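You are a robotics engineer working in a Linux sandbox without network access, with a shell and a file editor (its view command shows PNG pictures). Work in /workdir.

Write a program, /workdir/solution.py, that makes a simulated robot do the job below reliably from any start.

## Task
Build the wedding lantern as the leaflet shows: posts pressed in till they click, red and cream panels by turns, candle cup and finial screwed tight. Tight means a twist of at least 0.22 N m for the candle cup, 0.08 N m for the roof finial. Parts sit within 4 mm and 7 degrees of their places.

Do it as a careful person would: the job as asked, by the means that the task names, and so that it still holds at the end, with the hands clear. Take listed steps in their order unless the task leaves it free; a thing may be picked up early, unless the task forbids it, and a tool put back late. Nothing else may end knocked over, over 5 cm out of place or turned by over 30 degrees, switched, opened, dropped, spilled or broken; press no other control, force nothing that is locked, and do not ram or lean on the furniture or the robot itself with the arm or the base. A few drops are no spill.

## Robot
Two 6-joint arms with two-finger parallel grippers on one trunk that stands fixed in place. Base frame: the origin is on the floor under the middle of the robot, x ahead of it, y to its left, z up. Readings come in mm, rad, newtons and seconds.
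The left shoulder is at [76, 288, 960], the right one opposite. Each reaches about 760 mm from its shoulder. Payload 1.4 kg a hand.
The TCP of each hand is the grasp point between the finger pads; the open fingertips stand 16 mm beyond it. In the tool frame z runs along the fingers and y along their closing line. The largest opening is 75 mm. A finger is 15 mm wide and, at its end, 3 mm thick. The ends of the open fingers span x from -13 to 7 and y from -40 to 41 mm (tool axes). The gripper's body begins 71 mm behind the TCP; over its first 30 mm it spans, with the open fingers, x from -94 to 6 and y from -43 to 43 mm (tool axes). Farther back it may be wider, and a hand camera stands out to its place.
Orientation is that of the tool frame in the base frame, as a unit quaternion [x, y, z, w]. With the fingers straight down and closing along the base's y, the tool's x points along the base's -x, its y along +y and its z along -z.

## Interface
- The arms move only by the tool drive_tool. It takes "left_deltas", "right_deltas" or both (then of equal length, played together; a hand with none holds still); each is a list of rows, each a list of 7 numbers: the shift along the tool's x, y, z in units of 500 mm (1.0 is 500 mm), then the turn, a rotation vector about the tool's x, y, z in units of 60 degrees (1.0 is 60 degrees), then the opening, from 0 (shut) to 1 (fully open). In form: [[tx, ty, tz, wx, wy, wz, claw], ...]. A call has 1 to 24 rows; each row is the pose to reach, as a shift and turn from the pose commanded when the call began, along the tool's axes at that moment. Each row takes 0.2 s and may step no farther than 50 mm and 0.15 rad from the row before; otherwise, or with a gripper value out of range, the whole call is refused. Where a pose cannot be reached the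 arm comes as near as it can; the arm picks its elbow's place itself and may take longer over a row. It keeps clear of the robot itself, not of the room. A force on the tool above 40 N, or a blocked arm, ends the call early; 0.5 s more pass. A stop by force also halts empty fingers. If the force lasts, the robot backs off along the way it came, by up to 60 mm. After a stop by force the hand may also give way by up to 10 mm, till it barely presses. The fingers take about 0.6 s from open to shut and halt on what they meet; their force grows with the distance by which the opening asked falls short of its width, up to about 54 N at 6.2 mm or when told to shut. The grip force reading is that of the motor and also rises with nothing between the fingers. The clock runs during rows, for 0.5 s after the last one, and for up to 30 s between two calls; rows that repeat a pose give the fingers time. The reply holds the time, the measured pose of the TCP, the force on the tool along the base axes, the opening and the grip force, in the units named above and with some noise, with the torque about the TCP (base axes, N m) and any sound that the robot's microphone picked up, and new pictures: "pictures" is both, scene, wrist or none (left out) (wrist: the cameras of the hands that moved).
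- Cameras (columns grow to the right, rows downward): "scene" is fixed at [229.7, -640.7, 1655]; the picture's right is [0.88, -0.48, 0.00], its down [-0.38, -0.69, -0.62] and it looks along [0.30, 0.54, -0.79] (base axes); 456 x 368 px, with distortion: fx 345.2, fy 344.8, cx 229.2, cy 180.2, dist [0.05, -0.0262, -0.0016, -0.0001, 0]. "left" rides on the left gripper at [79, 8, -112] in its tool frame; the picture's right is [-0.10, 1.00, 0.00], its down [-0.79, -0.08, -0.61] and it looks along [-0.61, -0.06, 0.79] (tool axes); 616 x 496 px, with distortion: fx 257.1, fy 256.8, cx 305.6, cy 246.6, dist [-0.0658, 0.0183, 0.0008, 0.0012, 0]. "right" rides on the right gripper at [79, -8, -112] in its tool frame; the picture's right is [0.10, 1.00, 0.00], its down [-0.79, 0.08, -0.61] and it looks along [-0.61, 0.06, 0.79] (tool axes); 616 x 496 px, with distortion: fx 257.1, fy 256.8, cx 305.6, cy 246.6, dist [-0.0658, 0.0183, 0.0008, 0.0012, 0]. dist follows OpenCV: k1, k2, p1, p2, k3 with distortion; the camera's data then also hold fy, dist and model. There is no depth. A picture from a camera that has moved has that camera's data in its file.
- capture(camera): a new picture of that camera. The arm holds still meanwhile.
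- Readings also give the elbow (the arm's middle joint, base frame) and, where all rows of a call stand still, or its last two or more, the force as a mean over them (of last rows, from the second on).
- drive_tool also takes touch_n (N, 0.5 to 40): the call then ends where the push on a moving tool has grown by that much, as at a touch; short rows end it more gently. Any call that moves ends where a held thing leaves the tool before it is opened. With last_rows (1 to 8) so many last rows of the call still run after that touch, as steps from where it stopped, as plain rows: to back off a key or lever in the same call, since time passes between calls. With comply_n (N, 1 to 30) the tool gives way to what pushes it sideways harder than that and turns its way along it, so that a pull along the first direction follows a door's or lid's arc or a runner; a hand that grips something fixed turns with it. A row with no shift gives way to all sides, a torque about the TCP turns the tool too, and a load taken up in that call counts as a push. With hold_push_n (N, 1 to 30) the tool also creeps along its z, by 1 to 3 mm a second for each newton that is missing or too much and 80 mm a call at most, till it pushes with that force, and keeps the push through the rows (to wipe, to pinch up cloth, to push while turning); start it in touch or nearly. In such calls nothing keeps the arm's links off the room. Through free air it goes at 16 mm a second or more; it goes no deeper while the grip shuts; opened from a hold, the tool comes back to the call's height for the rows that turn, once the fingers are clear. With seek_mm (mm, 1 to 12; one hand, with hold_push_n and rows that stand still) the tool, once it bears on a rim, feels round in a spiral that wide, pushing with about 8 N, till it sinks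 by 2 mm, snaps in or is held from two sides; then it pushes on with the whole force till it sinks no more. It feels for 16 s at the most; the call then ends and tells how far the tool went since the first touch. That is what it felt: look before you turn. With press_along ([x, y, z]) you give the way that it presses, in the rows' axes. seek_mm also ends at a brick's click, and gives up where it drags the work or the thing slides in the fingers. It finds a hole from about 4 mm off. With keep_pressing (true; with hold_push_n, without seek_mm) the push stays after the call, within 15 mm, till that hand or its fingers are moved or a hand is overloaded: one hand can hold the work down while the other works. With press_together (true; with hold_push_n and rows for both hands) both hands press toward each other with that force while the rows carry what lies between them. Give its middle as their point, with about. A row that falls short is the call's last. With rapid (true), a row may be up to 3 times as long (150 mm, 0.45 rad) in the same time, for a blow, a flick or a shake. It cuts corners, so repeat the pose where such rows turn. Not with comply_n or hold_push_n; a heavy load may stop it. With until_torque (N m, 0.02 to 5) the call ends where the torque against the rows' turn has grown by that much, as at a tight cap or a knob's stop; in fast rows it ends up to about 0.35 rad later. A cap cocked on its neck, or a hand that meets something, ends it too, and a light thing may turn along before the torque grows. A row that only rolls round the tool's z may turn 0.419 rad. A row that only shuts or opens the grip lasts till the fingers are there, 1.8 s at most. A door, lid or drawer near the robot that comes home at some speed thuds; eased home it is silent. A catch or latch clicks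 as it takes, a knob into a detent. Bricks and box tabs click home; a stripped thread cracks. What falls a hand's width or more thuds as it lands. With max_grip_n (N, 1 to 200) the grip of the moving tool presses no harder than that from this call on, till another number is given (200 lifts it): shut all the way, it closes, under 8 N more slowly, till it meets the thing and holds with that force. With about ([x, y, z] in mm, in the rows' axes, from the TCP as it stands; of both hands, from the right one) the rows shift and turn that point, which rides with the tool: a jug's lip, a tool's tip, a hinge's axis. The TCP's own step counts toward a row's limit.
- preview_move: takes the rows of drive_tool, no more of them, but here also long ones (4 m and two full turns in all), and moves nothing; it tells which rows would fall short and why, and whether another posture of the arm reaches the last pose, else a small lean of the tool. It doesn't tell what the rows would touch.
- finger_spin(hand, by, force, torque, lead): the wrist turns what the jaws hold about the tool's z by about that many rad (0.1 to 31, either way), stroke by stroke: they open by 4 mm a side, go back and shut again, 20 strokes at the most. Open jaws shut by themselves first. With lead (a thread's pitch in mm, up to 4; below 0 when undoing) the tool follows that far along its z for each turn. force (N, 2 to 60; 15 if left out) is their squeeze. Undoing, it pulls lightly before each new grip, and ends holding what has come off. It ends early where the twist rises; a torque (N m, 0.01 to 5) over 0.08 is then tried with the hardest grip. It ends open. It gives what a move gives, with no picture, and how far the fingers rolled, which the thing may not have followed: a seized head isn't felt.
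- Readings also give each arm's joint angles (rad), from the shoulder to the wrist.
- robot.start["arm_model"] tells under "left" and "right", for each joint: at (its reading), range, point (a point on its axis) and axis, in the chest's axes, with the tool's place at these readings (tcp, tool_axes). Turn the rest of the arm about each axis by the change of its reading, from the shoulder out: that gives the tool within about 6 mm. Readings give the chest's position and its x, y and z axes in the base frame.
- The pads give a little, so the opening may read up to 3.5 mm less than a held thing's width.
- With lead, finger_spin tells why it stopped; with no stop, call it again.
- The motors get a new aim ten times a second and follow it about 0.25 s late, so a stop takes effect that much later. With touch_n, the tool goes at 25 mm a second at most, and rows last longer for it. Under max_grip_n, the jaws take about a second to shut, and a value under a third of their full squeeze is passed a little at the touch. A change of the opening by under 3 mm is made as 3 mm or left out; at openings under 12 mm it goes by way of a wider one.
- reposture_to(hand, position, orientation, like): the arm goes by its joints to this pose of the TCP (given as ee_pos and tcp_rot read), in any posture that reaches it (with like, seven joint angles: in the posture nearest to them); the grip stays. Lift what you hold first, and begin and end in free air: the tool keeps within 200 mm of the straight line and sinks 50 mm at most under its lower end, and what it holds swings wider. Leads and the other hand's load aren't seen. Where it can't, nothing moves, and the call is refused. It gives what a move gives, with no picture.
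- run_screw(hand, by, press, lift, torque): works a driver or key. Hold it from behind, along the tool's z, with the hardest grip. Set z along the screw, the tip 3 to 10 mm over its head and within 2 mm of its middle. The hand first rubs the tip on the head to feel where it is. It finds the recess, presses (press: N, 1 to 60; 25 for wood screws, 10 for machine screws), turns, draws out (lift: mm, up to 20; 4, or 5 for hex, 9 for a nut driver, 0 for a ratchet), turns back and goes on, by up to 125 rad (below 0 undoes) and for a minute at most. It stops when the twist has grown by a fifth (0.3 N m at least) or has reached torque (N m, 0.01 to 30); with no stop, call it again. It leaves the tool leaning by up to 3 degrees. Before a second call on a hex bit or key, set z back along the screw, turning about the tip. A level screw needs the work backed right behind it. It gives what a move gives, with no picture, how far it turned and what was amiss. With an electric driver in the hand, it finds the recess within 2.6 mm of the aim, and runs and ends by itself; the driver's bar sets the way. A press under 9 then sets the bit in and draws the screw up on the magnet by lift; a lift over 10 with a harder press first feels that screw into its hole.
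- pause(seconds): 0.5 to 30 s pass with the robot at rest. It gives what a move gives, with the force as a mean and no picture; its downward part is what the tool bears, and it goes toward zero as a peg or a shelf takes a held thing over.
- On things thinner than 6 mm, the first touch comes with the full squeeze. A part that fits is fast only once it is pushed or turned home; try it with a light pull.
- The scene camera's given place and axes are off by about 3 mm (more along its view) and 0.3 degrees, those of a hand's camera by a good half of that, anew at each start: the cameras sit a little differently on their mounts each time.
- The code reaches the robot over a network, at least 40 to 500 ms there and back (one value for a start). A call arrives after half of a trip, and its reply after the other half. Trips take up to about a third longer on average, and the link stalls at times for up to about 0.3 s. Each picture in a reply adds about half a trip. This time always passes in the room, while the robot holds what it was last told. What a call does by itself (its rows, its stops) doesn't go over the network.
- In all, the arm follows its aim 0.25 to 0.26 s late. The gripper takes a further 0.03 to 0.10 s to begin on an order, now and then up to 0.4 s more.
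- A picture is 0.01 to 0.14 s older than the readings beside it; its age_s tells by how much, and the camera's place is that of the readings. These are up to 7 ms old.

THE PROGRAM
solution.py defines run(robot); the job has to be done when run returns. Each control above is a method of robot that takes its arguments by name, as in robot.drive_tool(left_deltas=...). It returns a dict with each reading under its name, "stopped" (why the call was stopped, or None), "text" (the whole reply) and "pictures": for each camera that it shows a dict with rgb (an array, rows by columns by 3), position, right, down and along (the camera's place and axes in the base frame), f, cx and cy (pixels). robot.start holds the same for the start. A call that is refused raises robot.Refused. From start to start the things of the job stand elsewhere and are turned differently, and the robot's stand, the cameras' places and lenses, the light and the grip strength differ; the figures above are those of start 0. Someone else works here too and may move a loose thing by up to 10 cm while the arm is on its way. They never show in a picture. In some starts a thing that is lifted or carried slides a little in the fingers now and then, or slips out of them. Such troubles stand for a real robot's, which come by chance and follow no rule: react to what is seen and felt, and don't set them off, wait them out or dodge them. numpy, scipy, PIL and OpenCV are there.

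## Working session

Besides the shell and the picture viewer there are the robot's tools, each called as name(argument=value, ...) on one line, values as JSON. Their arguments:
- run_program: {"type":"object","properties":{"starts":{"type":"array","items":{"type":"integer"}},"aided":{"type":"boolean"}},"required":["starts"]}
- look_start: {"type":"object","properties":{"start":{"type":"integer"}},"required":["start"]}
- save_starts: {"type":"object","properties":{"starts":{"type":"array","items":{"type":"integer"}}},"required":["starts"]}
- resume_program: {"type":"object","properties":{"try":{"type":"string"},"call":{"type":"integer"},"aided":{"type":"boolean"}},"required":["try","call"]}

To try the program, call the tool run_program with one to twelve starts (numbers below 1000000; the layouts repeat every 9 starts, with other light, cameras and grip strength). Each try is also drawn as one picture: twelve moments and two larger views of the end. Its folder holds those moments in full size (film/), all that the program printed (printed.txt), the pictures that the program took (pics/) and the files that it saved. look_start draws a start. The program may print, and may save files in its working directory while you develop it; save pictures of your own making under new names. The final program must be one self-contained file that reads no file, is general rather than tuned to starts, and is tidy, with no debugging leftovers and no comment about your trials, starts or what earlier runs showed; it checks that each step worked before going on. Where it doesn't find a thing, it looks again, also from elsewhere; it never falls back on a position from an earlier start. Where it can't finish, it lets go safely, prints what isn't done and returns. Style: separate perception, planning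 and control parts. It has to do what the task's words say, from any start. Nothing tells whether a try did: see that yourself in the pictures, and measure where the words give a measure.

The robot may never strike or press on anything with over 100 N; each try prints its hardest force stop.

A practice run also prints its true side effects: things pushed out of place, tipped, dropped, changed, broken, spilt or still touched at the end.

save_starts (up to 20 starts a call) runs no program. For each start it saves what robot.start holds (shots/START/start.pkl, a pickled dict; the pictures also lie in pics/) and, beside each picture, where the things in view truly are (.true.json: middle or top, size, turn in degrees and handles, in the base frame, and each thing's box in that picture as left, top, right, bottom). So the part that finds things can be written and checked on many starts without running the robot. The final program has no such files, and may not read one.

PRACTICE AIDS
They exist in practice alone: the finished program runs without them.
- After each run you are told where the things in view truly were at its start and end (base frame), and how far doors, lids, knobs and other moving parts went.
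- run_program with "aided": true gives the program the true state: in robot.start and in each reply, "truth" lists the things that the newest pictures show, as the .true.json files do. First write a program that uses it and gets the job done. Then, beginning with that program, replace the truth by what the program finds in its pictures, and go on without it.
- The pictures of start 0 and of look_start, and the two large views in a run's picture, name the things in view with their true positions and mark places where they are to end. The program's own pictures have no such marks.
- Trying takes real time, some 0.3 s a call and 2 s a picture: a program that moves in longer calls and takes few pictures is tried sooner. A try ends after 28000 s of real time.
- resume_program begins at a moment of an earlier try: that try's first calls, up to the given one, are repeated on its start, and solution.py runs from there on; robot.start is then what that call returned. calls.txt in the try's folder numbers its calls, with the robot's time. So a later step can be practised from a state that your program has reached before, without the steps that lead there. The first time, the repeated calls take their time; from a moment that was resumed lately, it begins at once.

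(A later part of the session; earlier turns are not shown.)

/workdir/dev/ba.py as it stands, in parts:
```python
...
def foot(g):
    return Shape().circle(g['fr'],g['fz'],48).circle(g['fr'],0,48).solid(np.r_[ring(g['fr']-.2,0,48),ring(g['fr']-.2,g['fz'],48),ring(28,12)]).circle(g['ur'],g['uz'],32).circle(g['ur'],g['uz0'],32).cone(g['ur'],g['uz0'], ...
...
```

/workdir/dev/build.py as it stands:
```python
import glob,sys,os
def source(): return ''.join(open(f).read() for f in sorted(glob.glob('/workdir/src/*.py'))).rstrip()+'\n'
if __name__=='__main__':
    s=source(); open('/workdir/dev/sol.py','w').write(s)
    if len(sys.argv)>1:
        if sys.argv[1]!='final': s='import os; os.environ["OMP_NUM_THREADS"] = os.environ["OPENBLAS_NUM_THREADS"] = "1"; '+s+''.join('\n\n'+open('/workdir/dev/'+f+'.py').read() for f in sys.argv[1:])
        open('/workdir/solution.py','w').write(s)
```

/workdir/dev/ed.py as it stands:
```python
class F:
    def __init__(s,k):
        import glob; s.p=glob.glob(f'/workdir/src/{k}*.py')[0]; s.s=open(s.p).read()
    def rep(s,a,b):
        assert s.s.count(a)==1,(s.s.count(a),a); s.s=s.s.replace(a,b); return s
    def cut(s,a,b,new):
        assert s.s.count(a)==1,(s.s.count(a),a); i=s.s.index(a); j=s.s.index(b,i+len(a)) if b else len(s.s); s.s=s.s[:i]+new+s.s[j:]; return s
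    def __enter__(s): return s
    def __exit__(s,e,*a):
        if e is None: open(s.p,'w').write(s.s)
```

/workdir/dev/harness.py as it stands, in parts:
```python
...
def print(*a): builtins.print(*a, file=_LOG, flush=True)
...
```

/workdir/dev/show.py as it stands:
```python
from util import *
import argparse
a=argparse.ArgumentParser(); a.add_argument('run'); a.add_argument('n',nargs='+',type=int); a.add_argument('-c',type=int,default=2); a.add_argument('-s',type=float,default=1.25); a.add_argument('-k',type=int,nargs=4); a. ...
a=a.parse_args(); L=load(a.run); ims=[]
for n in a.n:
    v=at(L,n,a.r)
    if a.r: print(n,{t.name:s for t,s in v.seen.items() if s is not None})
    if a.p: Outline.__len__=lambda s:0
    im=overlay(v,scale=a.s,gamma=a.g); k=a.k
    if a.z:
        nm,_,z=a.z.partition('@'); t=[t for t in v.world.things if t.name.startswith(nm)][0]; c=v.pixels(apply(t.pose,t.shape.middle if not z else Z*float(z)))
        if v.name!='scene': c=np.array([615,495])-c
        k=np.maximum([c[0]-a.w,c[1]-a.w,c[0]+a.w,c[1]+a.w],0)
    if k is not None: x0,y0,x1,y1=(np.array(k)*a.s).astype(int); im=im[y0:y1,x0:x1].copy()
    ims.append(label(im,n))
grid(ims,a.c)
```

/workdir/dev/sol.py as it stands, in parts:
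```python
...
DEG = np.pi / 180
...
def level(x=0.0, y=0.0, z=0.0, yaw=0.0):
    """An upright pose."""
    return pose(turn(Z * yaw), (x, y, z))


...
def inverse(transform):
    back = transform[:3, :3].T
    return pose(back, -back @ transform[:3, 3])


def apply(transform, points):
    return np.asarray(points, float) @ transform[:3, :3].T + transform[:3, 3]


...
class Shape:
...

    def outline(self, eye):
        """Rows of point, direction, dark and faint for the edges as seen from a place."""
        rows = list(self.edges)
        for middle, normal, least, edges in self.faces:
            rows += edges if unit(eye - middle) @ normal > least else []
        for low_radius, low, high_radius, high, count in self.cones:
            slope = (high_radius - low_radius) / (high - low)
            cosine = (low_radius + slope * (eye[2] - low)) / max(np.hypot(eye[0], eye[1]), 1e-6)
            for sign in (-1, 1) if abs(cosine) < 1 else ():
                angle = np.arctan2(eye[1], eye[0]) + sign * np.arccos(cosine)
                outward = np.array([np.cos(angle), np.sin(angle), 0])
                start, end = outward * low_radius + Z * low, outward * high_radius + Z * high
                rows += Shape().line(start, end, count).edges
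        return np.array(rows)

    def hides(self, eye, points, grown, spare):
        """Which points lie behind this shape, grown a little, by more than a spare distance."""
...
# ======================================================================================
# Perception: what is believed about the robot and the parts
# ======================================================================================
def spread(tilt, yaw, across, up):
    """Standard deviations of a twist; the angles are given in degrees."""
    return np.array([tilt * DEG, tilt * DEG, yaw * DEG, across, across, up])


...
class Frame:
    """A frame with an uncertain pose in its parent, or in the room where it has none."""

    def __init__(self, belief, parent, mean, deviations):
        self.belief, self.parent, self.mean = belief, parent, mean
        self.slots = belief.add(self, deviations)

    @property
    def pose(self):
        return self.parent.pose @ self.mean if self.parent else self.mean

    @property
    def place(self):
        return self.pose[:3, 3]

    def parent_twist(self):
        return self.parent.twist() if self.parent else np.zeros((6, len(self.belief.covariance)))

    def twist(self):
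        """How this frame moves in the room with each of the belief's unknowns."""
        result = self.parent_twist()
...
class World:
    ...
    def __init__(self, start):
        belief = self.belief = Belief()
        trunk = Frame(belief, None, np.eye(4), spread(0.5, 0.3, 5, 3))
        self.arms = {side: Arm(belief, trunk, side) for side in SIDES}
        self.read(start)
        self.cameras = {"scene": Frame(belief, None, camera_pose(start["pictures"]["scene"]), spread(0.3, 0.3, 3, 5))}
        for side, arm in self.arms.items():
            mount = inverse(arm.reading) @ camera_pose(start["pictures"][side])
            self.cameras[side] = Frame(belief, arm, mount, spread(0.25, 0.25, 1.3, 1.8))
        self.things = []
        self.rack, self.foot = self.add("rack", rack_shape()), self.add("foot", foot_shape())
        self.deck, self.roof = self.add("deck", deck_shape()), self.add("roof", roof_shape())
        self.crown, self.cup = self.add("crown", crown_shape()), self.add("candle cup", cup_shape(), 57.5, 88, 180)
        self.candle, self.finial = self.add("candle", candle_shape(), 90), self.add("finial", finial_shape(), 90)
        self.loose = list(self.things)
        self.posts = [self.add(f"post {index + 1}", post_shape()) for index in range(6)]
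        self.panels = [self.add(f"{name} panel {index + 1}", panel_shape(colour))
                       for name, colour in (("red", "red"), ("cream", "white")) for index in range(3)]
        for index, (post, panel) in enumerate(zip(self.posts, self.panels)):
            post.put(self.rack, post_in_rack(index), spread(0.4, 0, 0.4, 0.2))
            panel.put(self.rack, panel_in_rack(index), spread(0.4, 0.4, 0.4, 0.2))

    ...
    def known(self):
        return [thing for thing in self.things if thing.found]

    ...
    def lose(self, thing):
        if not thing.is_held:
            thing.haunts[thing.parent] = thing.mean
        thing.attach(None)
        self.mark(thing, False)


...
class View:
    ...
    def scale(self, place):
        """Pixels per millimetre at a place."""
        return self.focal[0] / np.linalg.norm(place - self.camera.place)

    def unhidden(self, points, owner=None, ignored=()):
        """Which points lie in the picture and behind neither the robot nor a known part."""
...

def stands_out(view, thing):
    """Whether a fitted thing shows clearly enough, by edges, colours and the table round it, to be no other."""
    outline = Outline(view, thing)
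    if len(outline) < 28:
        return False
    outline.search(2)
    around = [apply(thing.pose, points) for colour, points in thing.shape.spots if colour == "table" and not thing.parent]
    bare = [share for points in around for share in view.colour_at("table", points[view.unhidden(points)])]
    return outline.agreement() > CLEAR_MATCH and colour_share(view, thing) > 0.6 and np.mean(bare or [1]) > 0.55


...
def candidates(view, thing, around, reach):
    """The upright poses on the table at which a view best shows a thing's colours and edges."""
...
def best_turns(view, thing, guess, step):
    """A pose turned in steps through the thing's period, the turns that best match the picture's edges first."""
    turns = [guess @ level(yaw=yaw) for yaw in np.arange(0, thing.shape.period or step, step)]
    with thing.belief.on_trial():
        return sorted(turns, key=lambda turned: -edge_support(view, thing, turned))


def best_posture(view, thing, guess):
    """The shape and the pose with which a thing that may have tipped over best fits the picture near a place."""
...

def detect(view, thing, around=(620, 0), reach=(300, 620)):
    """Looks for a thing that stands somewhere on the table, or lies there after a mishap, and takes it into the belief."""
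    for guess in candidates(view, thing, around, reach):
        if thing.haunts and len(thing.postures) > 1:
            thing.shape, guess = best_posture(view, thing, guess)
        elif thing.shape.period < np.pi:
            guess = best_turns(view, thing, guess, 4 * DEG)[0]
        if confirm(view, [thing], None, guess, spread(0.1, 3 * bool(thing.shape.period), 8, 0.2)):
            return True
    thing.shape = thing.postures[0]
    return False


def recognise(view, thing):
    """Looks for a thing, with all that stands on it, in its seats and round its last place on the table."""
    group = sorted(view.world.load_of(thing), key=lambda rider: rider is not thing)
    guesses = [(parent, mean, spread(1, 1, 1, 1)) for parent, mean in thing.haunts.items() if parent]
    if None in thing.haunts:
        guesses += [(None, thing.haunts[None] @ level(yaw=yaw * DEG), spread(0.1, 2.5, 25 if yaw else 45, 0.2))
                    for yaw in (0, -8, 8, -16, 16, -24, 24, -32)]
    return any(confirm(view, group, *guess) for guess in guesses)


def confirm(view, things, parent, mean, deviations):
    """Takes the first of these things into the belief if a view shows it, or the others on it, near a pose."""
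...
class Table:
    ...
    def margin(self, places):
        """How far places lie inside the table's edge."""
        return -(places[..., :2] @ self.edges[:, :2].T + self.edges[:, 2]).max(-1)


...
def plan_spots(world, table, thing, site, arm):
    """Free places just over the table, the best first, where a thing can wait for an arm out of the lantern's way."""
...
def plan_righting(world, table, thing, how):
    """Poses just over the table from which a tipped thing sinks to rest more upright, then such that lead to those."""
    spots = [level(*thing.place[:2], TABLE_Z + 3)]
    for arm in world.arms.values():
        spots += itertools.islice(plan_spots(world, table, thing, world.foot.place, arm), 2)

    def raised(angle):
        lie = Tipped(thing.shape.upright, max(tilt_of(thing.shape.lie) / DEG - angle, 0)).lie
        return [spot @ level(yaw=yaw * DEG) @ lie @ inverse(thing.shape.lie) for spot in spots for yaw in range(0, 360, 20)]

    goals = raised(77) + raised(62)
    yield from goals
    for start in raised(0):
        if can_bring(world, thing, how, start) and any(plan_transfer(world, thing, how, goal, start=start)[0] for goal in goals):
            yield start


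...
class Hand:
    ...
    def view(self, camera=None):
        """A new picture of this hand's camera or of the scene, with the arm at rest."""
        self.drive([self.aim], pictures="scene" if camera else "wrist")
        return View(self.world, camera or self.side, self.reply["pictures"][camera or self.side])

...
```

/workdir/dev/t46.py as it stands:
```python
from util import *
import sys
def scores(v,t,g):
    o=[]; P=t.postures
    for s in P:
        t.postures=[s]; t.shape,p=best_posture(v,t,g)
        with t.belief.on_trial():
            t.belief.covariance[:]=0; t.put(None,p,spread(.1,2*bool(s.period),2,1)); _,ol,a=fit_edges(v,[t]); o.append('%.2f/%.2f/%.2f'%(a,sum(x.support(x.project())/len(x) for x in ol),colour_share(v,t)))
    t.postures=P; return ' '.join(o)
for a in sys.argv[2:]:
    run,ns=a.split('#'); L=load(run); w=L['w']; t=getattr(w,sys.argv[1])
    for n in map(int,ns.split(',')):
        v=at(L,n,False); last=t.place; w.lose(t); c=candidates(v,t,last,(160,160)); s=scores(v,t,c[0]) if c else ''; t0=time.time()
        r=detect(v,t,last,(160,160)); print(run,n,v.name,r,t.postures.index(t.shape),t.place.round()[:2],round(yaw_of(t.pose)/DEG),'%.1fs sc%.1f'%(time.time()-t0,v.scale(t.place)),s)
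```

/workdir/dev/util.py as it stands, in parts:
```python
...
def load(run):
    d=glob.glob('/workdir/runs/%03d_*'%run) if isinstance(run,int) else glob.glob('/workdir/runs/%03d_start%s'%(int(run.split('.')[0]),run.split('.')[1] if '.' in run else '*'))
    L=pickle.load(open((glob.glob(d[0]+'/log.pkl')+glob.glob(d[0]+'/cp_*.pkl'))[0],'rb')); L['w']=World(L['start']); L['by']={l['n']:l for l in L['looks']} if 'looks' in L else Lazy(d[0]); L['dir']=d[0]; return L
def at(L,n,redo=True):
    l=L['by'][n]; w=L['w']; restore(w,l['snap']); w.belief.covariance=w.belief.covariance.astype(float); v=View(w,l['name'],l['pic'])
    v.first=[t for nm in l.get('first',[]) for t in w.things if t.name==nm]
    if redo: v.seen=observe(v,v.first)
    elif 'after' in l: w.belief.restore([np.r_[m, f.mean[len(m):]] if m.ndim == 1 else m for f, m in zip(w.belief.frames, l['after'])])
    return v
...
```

run_program(starts=[0,1,2,3,4,7], aided=true)

```text
start 0: the program ran to its end; ended at 337 s after 140 calls; force stops 0; side effects: none; picture: runs/033_start0/film.png
truly, at the start (base frame, mm): lantern deck middle [533.0, 154.0, 756.0], turned -98.0 degrees; battery candle middle [460.0, -56.0, 768.0], turned -119.0 degrees; wedding panel middle [477.0, -225.0, 803.0], turned -90.0 degrees; blossom panel middle [476.0, -387.0, 803.0], turned -90.0 degrees; wedding panel middle [477.0, -279.0, 803.0], turned -90.0 degrees; blossom panel middle [476.0, -441.0, 803.0], turned -90.0 degrees; wedding panel middle [476.0, -333.0, 803.0], turned -90.0 degrees; blossom panel middle [475.0, -495.0, 803.0], turned -90.0 degrees; lantern crown middle [661.0, 361.0, 748.0], turned -98.0 degrees; lantern roof middle [696.0, 180.0, 772.0], turned -96.0 degrees; candle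 cup middle [493.0, 36.0, 754.0], turned -108.0 degrees; lantern post middle [548.0, -226.0, 818.0], turned -90.0 degrees; lantern post middle [548.0, -280.0, 818.0], turned -90.0 degrees; lantern post middle [547.0, -334.0, 818.0], turned -90.0 degrees; lantern post middle [547.0, -388.0, 818.0], turned -90.0 degrees; lantern post middle [547.0, -442.0, 818.0], turned -90.0 degrees
truly, at the end (base frame, mm): lantern deck middle [533.0, 154.0, 756.0], turned -98.0 degrees; battery candle middle [450.0, -45.0, 768.0], turned 150.0 degrees; wedding panel middle [477.0, -225.0, 803.0], turned -90.0 degrees; blossom panel middle [476.0, -387.0, 803.0], turned -90.0 degrees; wedding panel middle [477.0, -279.0, 803.0], turned -90.0 degrees; blossom panel middle [476.0, -441.0, 803.0], turned -90.0 degrees; wedding panel middle [476.0, -333.0, 803.0], turned -90.0 degrees; blossom panel middle [475.0, -495.0, 803.0], turned -90.0 degrees; lantern crown middle [661.0, 361.0, 748.0], turned -98.0 degrees; lantern roof middle [696.0, 180.0, 772.0], turned -96.0 degrees; candle cup middle [420.0, 26.0, 754.0], turned -93.0 degrees; lantern post middle [548.0, -226.0, 818.0], turned -90.0 degrees; lantern post middle [548.0, -280.0, 818.0], turned -90.0 degrees; lantern post middle [547.0, -334.0, 818.0], turned -90.0 degrees; lantern post middle [547.0, -388.0, 818.0], turned -90.0 degrees; lantern post middle [547.0, -442.0, 818.0], turned -90.0 degrees

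start 1: the program ran to its end; ended at 331 s after 117 calls; force stops 0; side effects: none; picture: runs/033_start1/film.png
truly, at the start (base frame, mm): lantern deck middle [561.0, 153.0, 756.0], turned -98.0 degrees; battery candle middle [491.0, -55.0, 768.0], turned -98.0 degrees; wedding panel middle [497.0, -194.0, 803.0], turned -103.0 degrees; blossom panel middle [461.0, -351.0, 803.0], turned -103.0 degrees; wedding panel middle [485.0, -246.0, 803.0], turned -103.0 degrees; blossom panel middle [449.0, -404.0, 803.0], turned -103.0 degrees; wedding panel middle [473.0, -299.0, 803.0], turned -103.0 degrees; blossom panel middle [436.0, -457.0, 803.0], turned -103.0 degrees; lantern crown middle [623.0, 361.0, 748.0], turned -122.0 degrees; lantern roof middle [719.0, 133.0, 772.0], turned -97.0 degrees; candle cup middle [482.0, 8.0, 754.0], turned -101.0 degrees; lantern post middle [567.0, -210.0, 818.0], turned -103.0 degrees; lantern post middle [554.0, -262.0, 818.0], turned -103.0 degrees; lantern post middle [542.0, -315.0, 818.0], turned -103.0 degrees; lantern post middle [530.0, -367.0, 818.0], turned -103.0 degrees; lantern post middle [518.0, -420.0, 818.0], turned -103.0 degrees
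truly, at the end (base frame, mm): lantern deck middle [561.0, 153.0, 756.0], turned -98.0 degrees; battery candle middle [486.0, -61.0, 768.0], turned -68.0 degrees; wedding panel middle [497.0, -194.0, 803.0], turned -103.0 degrees; blossom panel middle [461.0, -351.0, 803.0], turned -103.0 degrees; wedding panel middle [485.0, -246.0, 803.0], turned -103.0 degrees; blossom panel middle [449.0, -404.0, 803.0], turned -103.0 degrees; wedding panel middle [473.0, -299.0, 803.0], turned -103.0 degrees; blossom panel middle [436.0, -457.0, 803.0], turned -103.0 degrees; lantern crown middle [623.0, 361.0, 748.0], turned -122.0 degrees; lantern roof middle [719.0, 133.0, 772.0], turned -97.0 degrees; candle cup middle [497.0, 13.0, 754.0], turned 60.0 degrees; lantern post middle [567.0, -210.0, 818.0], turned -103.0 degrees; lantern post middle [554.0, -262.0, 818.0], turned -103.0 degrees; lantern post middle [542.0, -315.0, 818.0], turned -103.0 degrees; lantern post middle [530.0, -367.0, 818.0], turned -103.0 degrees; lantern post middle [518.0, -420.0, 818.0], turned -103.0 degrees

start 2: the program ran to its end; ended at 766 s after 226 calls; force stops 0; side effects: lant cup on the floor; picture: runs/033_start2/film.png
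truly, at the start (base frame, mm): lantern deck middle [486.0, 120.0, 756.0], turned -97.0 degrees; battery candle middle [584.0, 36.0, 768.0], turned -113.0 degrees; wedding panel middle [440.0, -194.0, 803.0], turned -91.0 degrees; blossom panel middle [439.0, -356.0, 803.0], turned -91.0 degrees; wedding panel middle [440.0, -248.0, 803.0], turned -91.0 degrees; blossom panel middle [438.0, -410.0, 803.0], turned -91.0 degrees; wedding panel middle [439.0, -302.0, 803.0], turned -91.0 degrees; blossom panel middle [438.0, -464.0, 803.0], turned -91.0 degrees; lantern crown middle [529.0, 313.0, 748.0], turned -109.0 degrees; lantern roof middle [686.0, 192.0, 772.0], turned -99.0 degrees; candle cup middle [424.0, 10.0, 754.0], turned -104.0 degrees; lantern post middle [511.0, -194.0, 818.0], turned -91.0 degrees; lantern post middle [511.0, -248.0, 818.0], turned -91.0 degrees; lantern post middle [510.0, -302.0, 818.0], turned -91.0 degrees; lantern post middle [510.0, -356.0, 818.0], turned -91.0 degrees; lantern post middle [509.0, -410.0, 818.0], turned -91.0 degrees
truly, at the end (base frame, mm): lantern deck middle [486.0, 120.0, 756.0], turned -97.0 degrees; battery candle middle [672.0, 80.0, 755.0], turned -149.0 degrees; wedding panel middle [440.0, -194.0, 803.0], turned -91.0 degrees; blossom panel middle [439.0, -356.0, 803.0], turned -91.0 degrees; wedding panel middle [440.0, -248.0, 803.0], turned -91.0 degrees; blossom panel middle [438.0, -410.0, 803.0], turned -91.0 degrees; wedding panel middle [439.0, -302.0, 803.0], turned -91.0 degrees; blossom panel middle [438.0, -464.0, 803.0], turned -91.0 degrees; lantern crown middle [529.0, 313.0, 748.0], turned -109.0 degrees; lantern roof middle [686.0, 192.0, 772.0], turned -99.0 degrees; candle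 cup middle [324.0, -154.0, 14.0], turned 105.0 degrees; lantern post middle [511.0, -194.0, 818.0], turned -91.0 degrees; lantern post middle [511.0, -248.0, 818.0], turned -91.0 degrees; lantern post middle [510.0, -302.0, 818.0], turned -91.0 degrees; lantern post middle [510.0, -356.0, 818.0], turned -91.0 degrees; lantern post middle [509.0, -410.0, 818.0], turned -91.0 degrees

start 3: the program ran to its end; ended at 252 s after 96 calls; force stops 0; side effects: none; picture: runs/033_start3/film.png
truly, at the start (base frame, mm): lantern deck middle [499.0, 119.0, 756.0], turned -108.0 degrees; battery candle middle [461.0, -57.0, 768.0], turned -100.0 degrees; wedding panel middle [548.0, -308.0, 803.0], turned -122.0 degrees; blossom panel middle [463.0, -446.0, 803.0], turned -122.0 degrees; wedding panel middle [520.0, -354.0, 803.0], turned -122.0 degrees; blossom panel middle [434.0, -492.0, 803.0], turned -122.0 degrees; wedding panel middle [491.0, -400.0, 803.0], turned -122.0 degrees; blossom panel middle [406.0, -538.0, 803.0], turned -122.0 degrees; lantern crown middle [535.0, 305.0, 748.0], turned -93.0 degrees; lantern roof middle [685.0, 157.0, 772.0], turned -100.0 degrees; candle cup middle [465.0, -1.0, 754.0], turned -86.0 degrees; lantern post middle [608.0, -346.0, 818.0], turned -122.0 degrees; lantern post middle [580.0, -391.0, 818.0], turned -122.0 degrees; lantern post middle [552.0, -437.0, 818.0], turned -122.0 degrees; lantern post middle [523.0, -483.0, 818.0], turned -122.0 degrees; lantern post middle [495.0, -529.0, 818.0], turned -122.0 degrees
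truly, at the end (base frame, mm): lantern deck middle [499.0, 119.0, 756.0], turned -108.0 degrees; battery candle middle [476.0, -52.0, 768.0], turned 20.0 degrees; wedding panel middle [548.0, -308.0, 803.0], turned -122.0 degrees; blossom panel middle [463.0, -446.0, 803.0], turned -122.0 degrees; wedding panel middle [520.0, -354.0, 803.0], turned -122.0 degrees; blossom panel middle [434.0, -492.0, 803.0], turned -122.0 degrees; wedding panel middle [491.0, -400.0, 803.0], turned -122.0 degrees; blossom panel middle [406.0, -538.0, 803.0], turned -122.0 degrees; lantern roof middle [685.0, 157.0, 772.0], turned -100.0 degrees; candle cup middle [469.0, 2.0, 754.0], turned -23.0 degrees; lantern post middle [608.0, -346.0, 818.0], turned -122.0 degrees; lantern post middle [580.0, -391.0, 818.0], turned -122.0 degrees; lantern post middle [552.0, -437.0, 818.0], turned -122.0 degrees; lantern post middle [523.0, -483.0, 818.0], turned -122.0 degrees; lantern post middle [495.0, -529.0, 818.0], turned -122.0 degrees; lantern post middle [466.0, -575.0, 818.0], turned -122.0 degrees

start 4: the program ran to its end; ended at 407 s after 177 calls; force stops 0; side effects: none; picture: runs/033_start4/film.png
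truly, at the start (base frame, mm): lantern deck middle [506.0, 119.0, 756.0], turned -87.0 degrees; battery candle middle [453.0, -72.0, 768.0], turned -114.0 degrees; wedding panel middle [482.0, -224.0, 803.0], turned -111.0 degrees; blossom panel middle [424.0, -375.0, 803.0], turned -111.0 degrees; wedding panel middle [462.0, -275.0, 803.0], turned -111.0 degrees; blossom panel middle [404.0, -426.0, 803.0], turned -111.0 degrees; wedding panel middle [443.0, -325.0, 803.0], turned -111.0 degrees; blossom panel middle [385.0, -476.0, 803.0], turned -111.0 degrees; lantern crown middle [546.0, 323.0, 748.0], turned -112.0 degrees; lantern roof middle [722.0, 147.0, 772.0], turned -76.0 degrees; candle cup middle [461.0, -2.0, 754.0], turned -83.0 degrees; lantern post middle [548.0, -250.0, 818.0], turned -111.0 degrees; lantern post middle [529.0, -300.0, 818.0], turned -111.0 degrees; lantern post middle [509.0, -350.0, 818.0], turned -111.0 degrees; lantern post middle [490.0, -401.0, 818.0], turned -111.0 degrees; lantern post middle [471.0, -451.0, 818.0], turned -111.0 degrees
truly, at the end (base frame, mm): lantern deck middle [504.0, 121.0, 756.0], turned -87.0 degrees; battery candle middle [436.0, -58.0, 768.0], turned -166.0 degrees; wedding panel middle [482.0, -224.0, 803.0], turned -111.0 degrees; blossom panel middle [424.0, -375.0, 803.0], turned -111.0 degrees; wedding panel middle [462.0, -275.0, 803.0], turned -111.0 degrees; blossom panel middle [404.0, -426.0, 803.0], turned -111.0 degrees; wedding panel middle [443.0, -325.0, 803.0], turned -111.0 degrees; blossom panel middle [385.0, -476.0, 803.0], turned -111.0 degrees; lantern crown middle [546.0, 323.0, 748.0], turned -112.0 degrees; lantern roof middle [722.0, 147.0, 772.0], turned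 -76.0 degrees; candle cup middle [401.0, 10.0, 754.0], turned 20.0 degrees; lantern post middle [548.0, -250.0, 818.0], turned -111.0 degrees; lantern post middle [529.0, -300.0, 818.0], turned -111.0 degrees; lantern post middle [509.0, -350.0, 818.0], turned -111.0 degrees; lantern post middle [490.0, -401.0, 818.0], turned -111.0 degrees; lantern post middle [471.0, -451.0, 818.0], turned -111.0 degrees

start 7: the program ran to its end; ended at 261 s after 109 calls; force stops 0; side effects: none; picture: runs/033_start7/film.png
truly, at the start (base frame, mm): lantern deck middle [505.0, 165.0, 756.0], turned -95.0 degrees; battery candle middle [466.0, -32.0, 768.0], turned -92.0 degrees; wedding panel middle [530.0, -177.0, 803.0], turned -116.0 degrees; blossom panel middle [459.0, -322.0, 803.0], turned -116.0 degrees; wedding panel middle [506.0, -225.0, 803.0], turned -116.0 degrees; blossom panel middle [436.0, -371.0, 803.0], turned -116.0 degrees; wedding panel middle [483.0, -274.0, 803.0], turned -116.0 degrees; blossom panel middle [412.0, -420.0, 803.0], turned -116.0 degrees; lantern crown middle [513.0, 353.0, 748.0], turned -99.0 degrees; lantern roof middle [685.0, 207.0, 772.0], turned -94.0 degrees; candle cup middle [464.0, 31.0, 754.0], turned -70.0 degrees; lantern post middle [594.0, -208.0, 818.0], turned -116.0 degrees; lantern post middle [570.0, -256.0, 818.0], turned -116.0 degrees; lantern post middle [547.0, -305.0, 818.0], turned -116.0 degrees; lantern post middle [523.0, -353.0, 818.0], turned -116.0 degrees; lantern post middle [500.0, -402.0, 818.0], turned -116.0 degrees
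truly, at the end (base frame, mm): lantern deck middle [505.0, 165.0, 756.0], turned -95.0 degrees; battery candle middle [467.0, -31.0, 768.0], turned -153.0 degrees; wedding panel middle [530.0, -177.0, 803.0], turned -116.0 degrees; blossom panel middle [459.0, -322.0, 803.0], turned -116.0 degrees; wedding panel middle [506.0, -225.0, 803.0], turned -116.0 degrees; blossom panel middle [436.0, -371.0, 803.0], turned -116.0 degrees; wedding panel middle [483.0, -274.0, 803.0], turned -116.0 degrees; blossom panel middle [412.0, -420.0, 803.0], turned -116.0 degrees; lantern crown middle [513.0, 353.0, 748.0], turned -99.0 degrees; lantern roof middle [685.0, 207.0, 772.0], turned -94.0 degrees; candle cup middle [472.0, 33.0, 754.0], turned 62.0 degrees; lantern post middle [594.0, -208.0, 818.0], turned -116.0 degrees; lantern post middle [570.0, -256.0, 818.0], turned -116.0 degrees; lantern post middle [547.0, -305.0, 818.0], turned -116.0 degrees; lantern post middle [523.0, -353.0, 818.0], turned -116.0 degrees; lantern post middle [500.0, -402.0, 818.0], turned -116.0 degrees
```

```bash
cd /workdir/runs; for s in 0 1 2 3 4 7; do echo "--- $s"; grep -E "^STEP [omr]|TRUTH|^over|^right|confirmed" 033_start$s/log.txt | sed -n '/STEP over candle cup/,$p' | sed -E "s/'(candle cup|battery candle|roof finial|lantern finial)', //; s/ \| -?0.0 -?0.0//; s/believed //" | cut -c1-110 | tr -s ' ' | tr '\n' ';' | sed 's/STEP/\n/g'; echo; done
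```

```text
--- 0

 over candle cup; TRUTH [([504.0, 36.0, 757.0], 130.0, 54)] False 0 [489.1 21.9 739.9 -155.8] #28;
 more; confirmed candle cup 1 None [490.1 31.5 740.0 91.2]; TRUTH [] False 1 [506.1 23.5 740.0 -40.3] #48;
 right candle cup; TRUTH [] False 1 [506.1 23.5 740.0 -40.3] #49; confirmed candle cup 3 None [450.9 30.8 740.0 -0.0];right: the candle cup had tipped over; TRUTH [([418.0, 27.0, 757.0], 82.0, 54)] False 3 [466.1 29.3 740.0 110.3] #69; confirmed candle cup 1 None [403.7 24.5 739.9 -173.1];right: the candle cup had tipped over; TRUTH [([420.0, 26.0, 754.0], -93.0, 0)] False 1 [418.4 28.8 740.0 20.2] #90; confirmed candle cup 0 None [405.2 23.7 739.9 | 0.1 0.0 178.5]; TRUTH [([420.0, 26.0, 754.0], -93.0, 0)] True 0 [405.2 23.7 739.9 | 0.1 0.0 178.5] #92;
 over candle; TRUTH [([461.0, -44.0, 755.0], -49.0, 90)] False 0 [467.3 -41.6 740.0 109.9] #112;
 right candle; TRUTH [([461.0, -44.0, 755.0], -49.0, 90)] False 0 [467.3 -41.6 740.0 109.9] #113; confirmed candle 1 None [445.1 -47.7 740.0 -138.5];right: the candle had tipped over; TRUTH [([450.0, -45.0, 768.0], 150.0, 0)] False 1 [461.7 -49.0 740.0 2.0] #133; confirmed candle 0 None [437.8 -48.2 740.3 | -0.1 -0.1 -146.6]; TRUTH [([450.0, -45.0, 768.0], 150.0, 0)] True 0 [437.8 -48.2 740.3 | -0.1 -0.1 -146.6] #135;
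 over finial;over: there is no free spot for the finial;over: there is no free spot for the finial;over: there is no free spot for the finial;over: there is no free spot for the finial;over: there is no free spot for the finial;over: there is no free spot for the finial;over: there is no free spot for the finial;
 right finial; TRUTH [] True 0 [491.5 -161.3 739.7 | 0.0 -0.1 -0.0] #136; TRUTH [] True 0 [491.5 -161.3 739.7 | 0.0 -0.1 -0.0] #137;
--- 1

 over candle cup; TRUTH [([496.0, 12.0, 757.0], 168.0, 54)] False 0 [491.9 -0.7 740.1 -121.0] #28;
 more; confirmed candle cup 1 None [486.7 6.2 740.0 130.1];over: there is no free spot for the candle cup;over: there is no free spot for the candle cup;over: there is no free spot for the candle cup;over: there is no free spot for the candle cup;over: there is no free spot for the candle cup;over: there is no free spot for the candle cup;over: there is no free spot for the candle cup;
 right candle cup; TRUTH [([496.0, 12.0, 757.0], 168.0, 54)] True 1 [486.7 6.2 740.0 130.1] #30;right: the candle cup had tipped over; TRUTH [([497.0, 9.0, 754.0], 62.0, 0)] False 1 [497.8 15.1 740.0 39.9] #46; confirmed candle cup 0 None [487.5 4.6 740.0 -0.0]; TRUTH [([497.0, 9.0, 754.0], 62.0, 0)] True 0 [487.5 4.6 740.0 -0.0] #48;
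 over candle; TRUTH [([490.0, -58.0, 755.0], -30.0, 90)] False 0 [470.5 -82.9 740.0 122.9] #67;
 right candle; TRUTH [([490.0, -58.0, 755.0], -30.0, 90)] False 0 [470.5 -82.9 740.0 122.9] #68; confirmed candle 1 None [483.0 -62.3 740.0 61.3];right: the candle had tipped over; TRUTH [([491.0, -60.0, 755.0], 29.0, 90)] False 1 [483.0 -62.8 740.0 120.2] #88; confirmed candle 1 None [483.7 -64.4 740.0 119.9];right: the candle had tipped over; TRUTH [([486.0, -61.0, 768.0], -68.0, 0)] False 1 [499.1 -64.3 740.0 -0.9] #110; confirmed candle 0 None [485.5 -64.8 740.2 119.9]; TRUTH [([486.0, -61.0, 768.0], -68.0, 0)] True 0 [485.5 -64.8 740.2 119.9] #112;
 over finial;over: there is no free spot for the finial;over: there is no free spot for the finial;over: there is no free spot for the finial;over: there is no free spot for the finial;over: there is no free spot for the finial;over: there is no free spot for the finial;over: there is no free spot for the finial;
 right finial; TRUTH [] True 0 [485.6 -105.7 739.8 | 0.0 0.1 0.0] #113; TRUTH [] True 0 [485.6 -105.7 739.8 | 0.0 0.1 0.0] #114;
--- 2

 over candle cup; TRUTH [([430.0, 13.0, 757.0], 146.0, 54)] False 0 [419.6 22.5 740.1 -133.3] #27;
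 more; confirmed candle cup 1 None [421.7 25.2 740.0 -67.1]; TRUTH [] False 1 [439.1 32.3 740.0 20.9] #46;
 right candle cup; TRUTH [] False 1 [439.1 32.3 740.0 20.9] #47; confirmed candle cup 3 None [407.4 24.9 740.0 -0.0];right: the candle cup had tipped over; TRUTH [([324.0, -154.0, 14.0], 105.0, 180)] False 3 [423.3 23.1 740.0 103.9] #64;right: the candle cup isn't found; TRUTH [] False 0 [423.3 23.1 740.0 103.9] #87;right: the candle cup isn't found; TRUTH [] False 0 [423.3 23.1 740.0 103.9] #111;right: the candle cup isn't found; TRUTH [] False 0 [423.3 23.1 740.0 103.9] #135; confirmed candle cup 1 None [452.1 -153.5 740.0 -119.3];right: there is no free spot for the candle cup; TRUTH [] True 1 [452.1 -153.5 740.0 -119.3] #140;right: there is no free spot for the candle cup; TRUTH [] True 1 [452.1 -153.5 740.0 -119.3] #141;right: there is no free spot for the candle cup; TRUTH [] True 1 [452.1 -153.5 740.0 -119.3] #142;
 over candle; TRUTH [([672.0, 80.0, 755.0], -149.0, 90)] False 0 [560.7 75.2 740.0 -20.8] #160;
 right candle; TRUTH [([672.0, 80.0, 755.0], -149.0, 90)] False 0 [560.7 75.2 740.0 -20.8] #161; confirmed candle 1 None [659.3 98.2 740.0 -58.0];right: a place is out of reach; TRUTH [([672.0, 80.0, 755.0], -149.0, 90)] True 1 [663.8 94.9 739.9 -57.1] #170;right: there is no free spot for the candle; TRUTH [([672.0, 80.0, 755.0], -149.0, 90)] True 1 [663.8 94.9 739.9 -57.1] #171;right: there is no free spot for the candle; TRUTH [([672.0, 80.0, 755.0], -149.0, 90)] True 1 [663.8 94.9 739.9 -57.1] #172;right: there is no free spot for the candle; TRUTH [([672.0, 80.0, 755.0], -149.0, 90)] True 1 [663.8 94.9 739.9 -57.1] #173;right: there is no free spot for the candle; TRUTH [([672.0, 80.0, 755.0], -149.0, 90)] True 1 [663.8 94.9 739.9 -57.1] #174;right: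 there is no free spot for the candle; TRUTH [([672.0, 80.0, 755.0], -149.0, 90)] True 1 [663.8 94.9 739.9 -57.1] #175;right: there is no free spot for the candle; TRUTH [([672.0, 80.0, 755.0], -149.0, 90)] True 1 [663.8 94.9 739.9 -57.1] #176;
 over finial; TRUTH [] False 0 [429.3 -116.8 740.0 -129.7] #195;
 right finial; TRUTH [] False 0 [429.3 -116.8 740.0 -129.7] #196; confirmed finial 1 None [402.7 -102.9 740.1 132.1];right: the place of the finial is out of reach; TRUTH [] True 1 [412.3 -103.7 789.2 | -0.2 -72.6 0.4] #210;right: the finial had tipped over; TRUTH [] False 1 [424.0 -102.9 740.0 -0.2] #221; confirmed finial 0 None [400.3 -108.6 740.0 -0.0]; TRUTH [] True 0 [400.3 -108.6 740.0 -0.0] #223;
--- 3

 over candle cup; TRUTH [([467.0, 3.0, 757.0], -164.0, 54)] False 0 [474.1 13.7 739.6 -50.3] #28;
 more; confirmed candle cup 1 None [474.7 23.5 740.1 -128.7];over: there is no free spot for the candle cup;over: there is no free spot for the candle cup;over: there is no free spot for the candle cup;over: there is no free spot for the candle cup;over: there is no free spot for the candle cup;over: there is no free spot for the candle cup;over: there is no free spot for the candle cup;
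 right candle cup; TRUTH [([467.0, 3.0, 757.0], -164.0, 54)] True 1 [474.7 23.5 740.1 -128.7] #30;right: the candle cup had tipped over; TRUTH [([469.0, 2.0, 754.0], -23.0, 0)] False 1 [491.7 24.6 740.0 0.0] #49; confirmed candle cup 0 None [475.8 22.3 740.0 0.0]; TRUTH [([469.0, 2.0, 754.0], -23.0, 0)] True 0 [475.8 22.3 740.0 0.0] #53;
 over candle; TRUTH [([475.0, -43.0, 755.0], 29.0, 90)] False 0 [478.6 -61.0 740.0 44.0] #71;
 right candle; TRUTH [([475.0, -43.0, 755.0], 29.0, 90)] False 0 [478.6 -61.0 740.0 44.0] #72; confirmed candle 1 None [479.9 -22.9 740.0 119.3];right: the candle had tipped over; TRUTH [([476.0, -52.0, 768.0], 20.0, 0)] False 1 [476.6 -7.4 740.0 96.9] #90; confirmed candle 0 None [480.9 -32.6 740.0 -0.0]; TRUTH [([476.0, -52.0, 768.0], 20.0, 0)] True 0 [480.9 -32.6 740.0 -0.0] #92;
 over finial;over: there is no free spot for the finial;over: there is no free spot for the finial;over: there is no free spot for the finial;over: there is no free spot for the finial;over: there is no free spot for the finial;over: there is no free spot for the finial;over: there is no free spot for the finial;
 right finial; TRUTH [] True 0 [475.7 -185.5 739.8 -0.0] #93; TRUTH [] True 0 [475.7 -185.5 739.8 -0.0] #94;
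--- 4

 over candle cup; TRUTH [([464.0, -4.0, 757.0], -13.0, 54)] False 0 [457.4 -14.0 740.1 100.4] #28;
 more; confirmed candle cup 1 None [454.7 -12.8 740.1 62.8]; TRUTH [] False 1 [468.5 -23.3 740.0 -44.6] #47;
 right candle cup; TRUTH [] False 1 [468.5 -23.3 740.0 -44.6] #48; confirmed candle cup 3 None [424.5 3.0 739.9 0.0];right: the candle cup had tipped over; TRUTH [([401.0, 10.0, 754.0], 20.0, 0)] False 3 [439.9 3.2 740.0 104.8] #68; confirmed candle cup 0 None [393.8 1.5 739.9 0.0]; TRUTH [([401.0, 10.0, 754.0], 20.0, 0)] True 0 [393.8 1.5 739.9 0.0] #70;
 over candle; TRUTH [([452.0, -60.0, 755.0], -110.0, 90)] False 0 [420.2 -70.3 740.0 -42.5] #87;
 right candle; TRUTH [([452.0, -60.0, 755.0], -110.0, 90)] False 0 [420.2 -70.3 740.0 -42.5] #88; confirmed candle 1 None [443.2 -68.8 740.1 -20.6];right: the candle had tipped over; TRUTH [([427.0, -56.0, 768.0], -162.0, 0)] False 1 [458.5 -67.1 740.0 -0.2] #105; confirmed candle 0 None [421.4 -64.7 740.3 -20.7]; TRUTH [([427.0, -56.0, 768.0], -162.0, 0)] True 0 [421.4 -64.7 740.3 -20.7] #107;
 over finial;over: the fingers missed the finial; confirmed finial 0 None [419.6 -134.0 740.0 -0.0];over: the fingers missed the finial; confirmed finial 0 None [408.3 -131.7 740.0 -0.0]; TRUTH [] False 0 [423.2 -131.4 739.8 -80.7] #146;
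 right finial; TRUTH [] False 0 [423.2 -131.4 739.8 -80.7] #147; confirmed finial 1 None [388.5 -130.0 740.0 164.3];right: the finial had tipped over; TRUTH [] False 1 [401.9 -125.9 740.0 19.9] #172; confirmed finial 0 None [379.5 -134.5 740.1 -0.0]; TRUTH [] True 0 [379.5 -134.5 740.1 -0.0] #174;
--- 7

 over candle cup; TRUTH [([472.0, 31.0, 757.0], -131.0, 54)] False 0 [476.0 30.8 740.0 -75.8] #28;
 more; confirmed candle cup 1 None [466.4 23.8 740.0 | -0.1 -0.0 -165.6];over: there is no free spot for the candle cup;over: there is no free spot for the candle cup;over: there is no free spot for the candle cup;over: there is no free spot for the candle cup;over: there is no free spot for the candle cup;over: there is no free spot for the candle cup;over: there is no free spot for the candle cup;
 right candle cup; TRUTH [([472.0, 31.0, 757.0], -131.0, 54)] True 1 [466.4 23.8 740.0 | -0.1 -0.0 -165.6] #30;right: the candle cup had tipped over; TRUTH [([471.0, 32.0, 754.0], 62.0, 0)] False 1 [477.5 33.3 740.0 39.8] #46; confirmed candle cup 0 None [466.9 24.4 740.0 -0.0]; TRUTH [([471.0, 32.0, 754.0], 62.0, 0)] True 0 [466.9 24.4 740.0 -0.0] #48;
 over candle; TRUTH [([469.0, -33.0, 755.0], 51.0, 90)] False 0 [480.1 -55.9 740.0 64.2] #67;
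 right candle; TRUTH [([469.0, -33.0, 755.0], 51.0, 90)] False 0 [480.1 -55.9 740.0 64.2] #68; confirmed candle 1 None [463.0 -42.5 740.0 140.2];right: the candle had tipped over; TRUTH [([467.0, -31.0, 768.0], -153.0, 0)] False 1 [480.0 -41.6 740.0 -1.0] #85; confirmed candle 0 None [469.0 -40.3 740.0 -0.0]; TRUTH [([467.0, -31.0, 768.0], -153.0, 0)] True 0 [469.0 -40.3 740.0 -0.0] #87;
 over finial; TRUTH [] False 0 [446.6 -99.2 740.0 21.0] #104;
 right finial; TRUTH [] False 0 [446.6 -99.2 740.0 21.0] #105; confirmed finial 0 None [457.6 19.4 740.1 0.0]; TRUTH [] True 0 [457.6 19.4 740.1 0.0] #107;
```

```bash
cd /workdir/dev; grep -A40 "STEP over finial" ../runs/033_start7/log.txt | cut -c1-140 | head -20; OMP_NUM_THREADS=1 python3 show.py 033.7 106
```

```text
STEP over finial
  look #91 right finial True n45 a0.92 d[-2.6 -1.4  0.8] seen 9 missed ['candle'] 0.4s
  look #93 right finial True n45 a0.97 d[-0.5 -0.3 -0.3] seen 6 missed ['candle'] 0.4s
   width 23.5 #95
  look #98 right seen 14 missed [] 0.4s
     held True [-2.5 -0.2 17.6 | 28.4 161.0 4.2] 23.5
  look #103 right finial False n46 a0.10 d[0.1 0.4 0.3] seen 13 missed ['finial'] 0.4s
   TRUTH [] believed False 0 [446.6 -99.2 740.0 | 0.0 0.0 21.0] #104
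STEP right finial
   TRUTH [] believed False 0 [446.6 -99.2 740.0 | 0.0 0.0 21.0] #105
  look #106 right seen 13 missed [] 0.3s
   confirmed finial 0 None [457.6 19.4 740.1 | -0.0 -0.0 0.0]
   TRUTH [] believed True 0 [457.6 19.4 740.1 | -0.0 -0.0 0.0] #107
```

View /workdir/view/a.png

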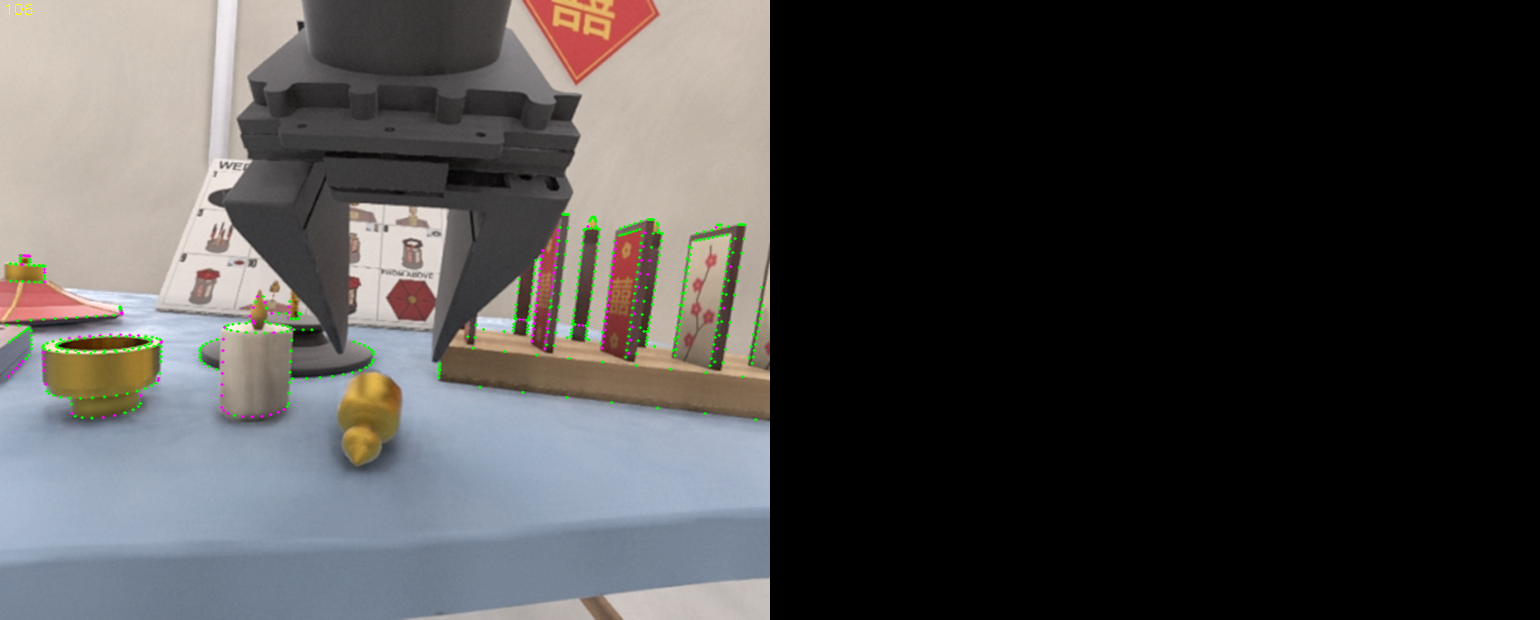

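```bash
cd /workdir/dev; python3 - <<'EOF'
from ed import F
with F('d') as f:
    f.rep('''def stands_out(view, thing):
''','''def has_double(view, thing):
    """Whether another part of the same colour is known to stand on the line of sight to a thing on the table."""
    sight = [view.camera.place, 2 * apply(thing.pose, thing.shape.middle) - view.camera.place]
    for other in view.world.known():
        if other is not thing and other.parent is thing.parent is None and other.shape.colour == thing.shape.colour:
            eye, beyond = apply(inverse(other.pose), sight)
            if other.shape.hides(eye, beyond[None], 0, 0)[0]:
                return True
    return False


def stands_out(view, thing):
''')
    f.rep("    if len(outline) < 28:\n","    if len(outline) < 28 or has_double(view, thing):\n")
with F('b') as f:
    f.rep('''    def outline(self, eye):
        """Rows of''','''    @property
    def colour(self):
        return self.spots[0][0]

    def outline(self, eye):
        """Rows of''')
with F('c') as f:
    f.rep("57.5, 88, 180","54, 88, 180")
with F('e') as f:
    f.rep('''        spots += itertools.islice(plan_spots(world, table, thing, world.foot.place, arm), 2)
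''','''        inner = (spot for spot in plan_spots(world, table, thing, world.foot.place, arm) if table.margin(spot[:3, 3]) > 60)
        spots += itertools.islice(inner, 2)
    spots = [spot @ level(yaw=yaw * DEG) for spot in spots for yaw in range(0, 360, 20)]
    spots = [spot for spot in spots if table.margin(apply(spot, -50 * X)) > 35]     # it rolls on a little
''')
    f.rep("        return [spot @ level(yaw=yaw * DEG) @ lie @ inverse(thing.shape.lie) for spot in spots for yaw in range(0, 360, 20)]\n",
          "        return [spot @ lie @ inverse(thing.shape.lie) for spot in spots]\n")
EOF
python3 build.py; export OMP_NUM_THREADS=1; python3 t46.py finial 033.7#106; python3 t46.py cup 033.2#137,139 2>&1 | tail -2
cat > t49.py <<'EOF'
from util import *
import sys,collections
rg=np.random.default_rng(0); C=collections.Counter()
for run in sys.argv[1:]:
    L=load(run); w=L['w']; ns=list(L['by'])
    for name,sel in (('candle',ns[:22]),('finial',ns[:22]+ns[-45:-20]),('cup',ns[:14])):
        t=getattr(w,name); k=0
        for n in rg.permutation(sel):
            v=at(L,n,False)
            if not t.found or t.parent or v.name=='scene' or not v.unhidden(t.place[None]+Z*15,ignored=[t])[0]: continue
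            last=t.place; w.lose(t); r=detect(v,t,last,(160,160)); d=math.dist(last,t.place); p=t.postures.index(t.shape); t.shape=t.postures[0]
            res='miss' if not r else 'ok' if p==0 and d<6 else 'BAD'; C[name,res]+=1
            if res=='BAD': print(run,n,name,p,round(d),'sc %.1f'%v.scale(last),flush=True)
            k+=1
            if k>=5: break
print(sorted(C.items()))
EOF
(timeout 570 python3 t49.py 032.75 032.76 032.77 032.78 032.65 030.58 > /tmp/a & timeout 570 python3 t49.py 032.79 032.80 032.83 032.71 032.72 030.59 > /tmp/b; wait; cat /tmp/a /tmp/b)
```

```text
033.7 106 right False 0 [447. -99.] 21 0.6s sc1.6 0.69/0.43/0.93 0.83/0.56/0.98
                  ~~~~^^^^^^^^^^^^^^^^^^^^^^^^^^^^^^
FileNotFoundError: [Errno 2] No such file or directory: '/workdir/runs/033_start2/looks/0137.pkl'
032.75 8 cup 0 8 sc 0.6
032.76 8 candle 0 9 sc 0.7
032.76 38 finial 0 7 sc 0.8
032.76 8 cup 0 8 sc 0.6
032.77 8 cup 0 7 sc 0.6
032.78 8 candle 0 9 sc 0.7
032.78 14 finial 1 19 sc 0.6
032.65 8 candle 0 13 sc 0.5
032.65 8 cup 0 10 sc 0.6
030.58 8 candle 0 12 sc 0.7
030.58 8 finial 0 51 sc 0.7
[(('candle', 'BAD'), 4), (('candle', 'miss'), 3), (('candle', 'ok'), 22), (('cup', 'BAD'), 4), (('cup', 'miss'), 4), (('cup', 'ok'), 20), (('finial', 'BAD'), 3), (('finial', 'miss'), 2), (('finial', 'ok'), 23)]
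032.79 16 finial 1 24 sc 0.7
032.80 7 cup 0 17 sc 0.4
032.71 8 candle 0 68 sc 0.7
032.72 8 candle 0 9 sc 0.6
032.72 8 finial 0 32 sc 0.7
030.59 8 candle 0 15 sc 0.7
[(('candle', 'BAD'), 3), (('candle', 'miss'), 5), (('candle', 'ok'), 22), (('cup', 'BAD'), 1), (('cup', 'miss'), 4), (('cup', 'ok'), 25), (('finial', 'BAD'), 2), (('finial', 'miss'), 6), (('finial', 'ok'), 22)]
```

```bash
cd /workdir/dev; python3 - <<'EOF'
from ed import F
with F('d') as f:
    f.cut('def detect(','def recognise(','''def likely_postures(view, thing, guess):
    """The shapes and poses that a thing may have near a place; from afar it is first taken to be upright."""
    thing.shape, may_lie = thing.postures[0], thing.haunts and len(thing.postures) > 1
    if not may_lie or view.scale(guess[:3, 3]) < 1:
        yield thing.shape, best_turns(view, thing, guess, 4 * DEG)[0] if thing.shape.period < np.pi else guess
    if may_lie:
        yield best_posture(view, thing, guess)


def detect(view, thing, around=(620, 0), reach=(300, 620)):
    """Looks for a thing that stands somewhere on the table, or lies there after a mishap, and takes it into the belief."""
    for guess in candidates(view, thing, around, reach):
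        for thing.shape, where in likely_postures(view, thing, guess):
            if confirm(view, [thing], None, where, spread(0.1, 3 * bool(thing.shape.period), 8, 0.2)):
                return True
    thing.shape = thing.postures[0]
    return False


''')
EOF
python3 build.py; export OMP_NUM_THREADS=1; sed -i 's/ns\[:22\]/ns[3:22]/g; s/ns\[:14\]/ns[3:14]/; s/default_rng(0)/default_rng(1)/; s/k>=5/k>=7/' t49.py
(timeout 570 python3 t49.py 032.75 032.76 032.77 032.78 032.65 030.58 > /tmp/a & timeout 570 python3 t49.py 032.79 032.80 032.83 032.71 032.72 030.59 > /tmp/b; wait; cat /tmp/a /tmp/b)
```

```text
032.75 33 finial 0 7 sc 0.7
032.76 38 finial 0 7 sc 0.8
032.65 36 candle 0 11 sc 1.0
032.65 42 candle 0 9 sc 1.1
[(('candle', 'BAD'), 2), (('candle', 'miss'), 2), (('candle', 'ok'), 33), (('cup', 'miss'), 6), (('cup', 'ok'), 20), (('finial', 'BAD'), 2), (('finial', 'ok'), 34)]
032.79 23 finial 0 8 sc 1.1
032.80 26 candle 0 7 sc 1.1
032.80 43 finial 0 6 sc 1.1
032.71 27 candle 0 7 sc 1.1
[(('candle', 'BAD'), 2), (('candle', 'miss'), 9), (('candle', 'ok'), 31), (('cup', 'miss'), 11), (('cup', 'ok'), 22), (('finial', 'BAD'), 2), (('finial', 'miss'), 10), (('finial', 'ok'), 30)]
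```

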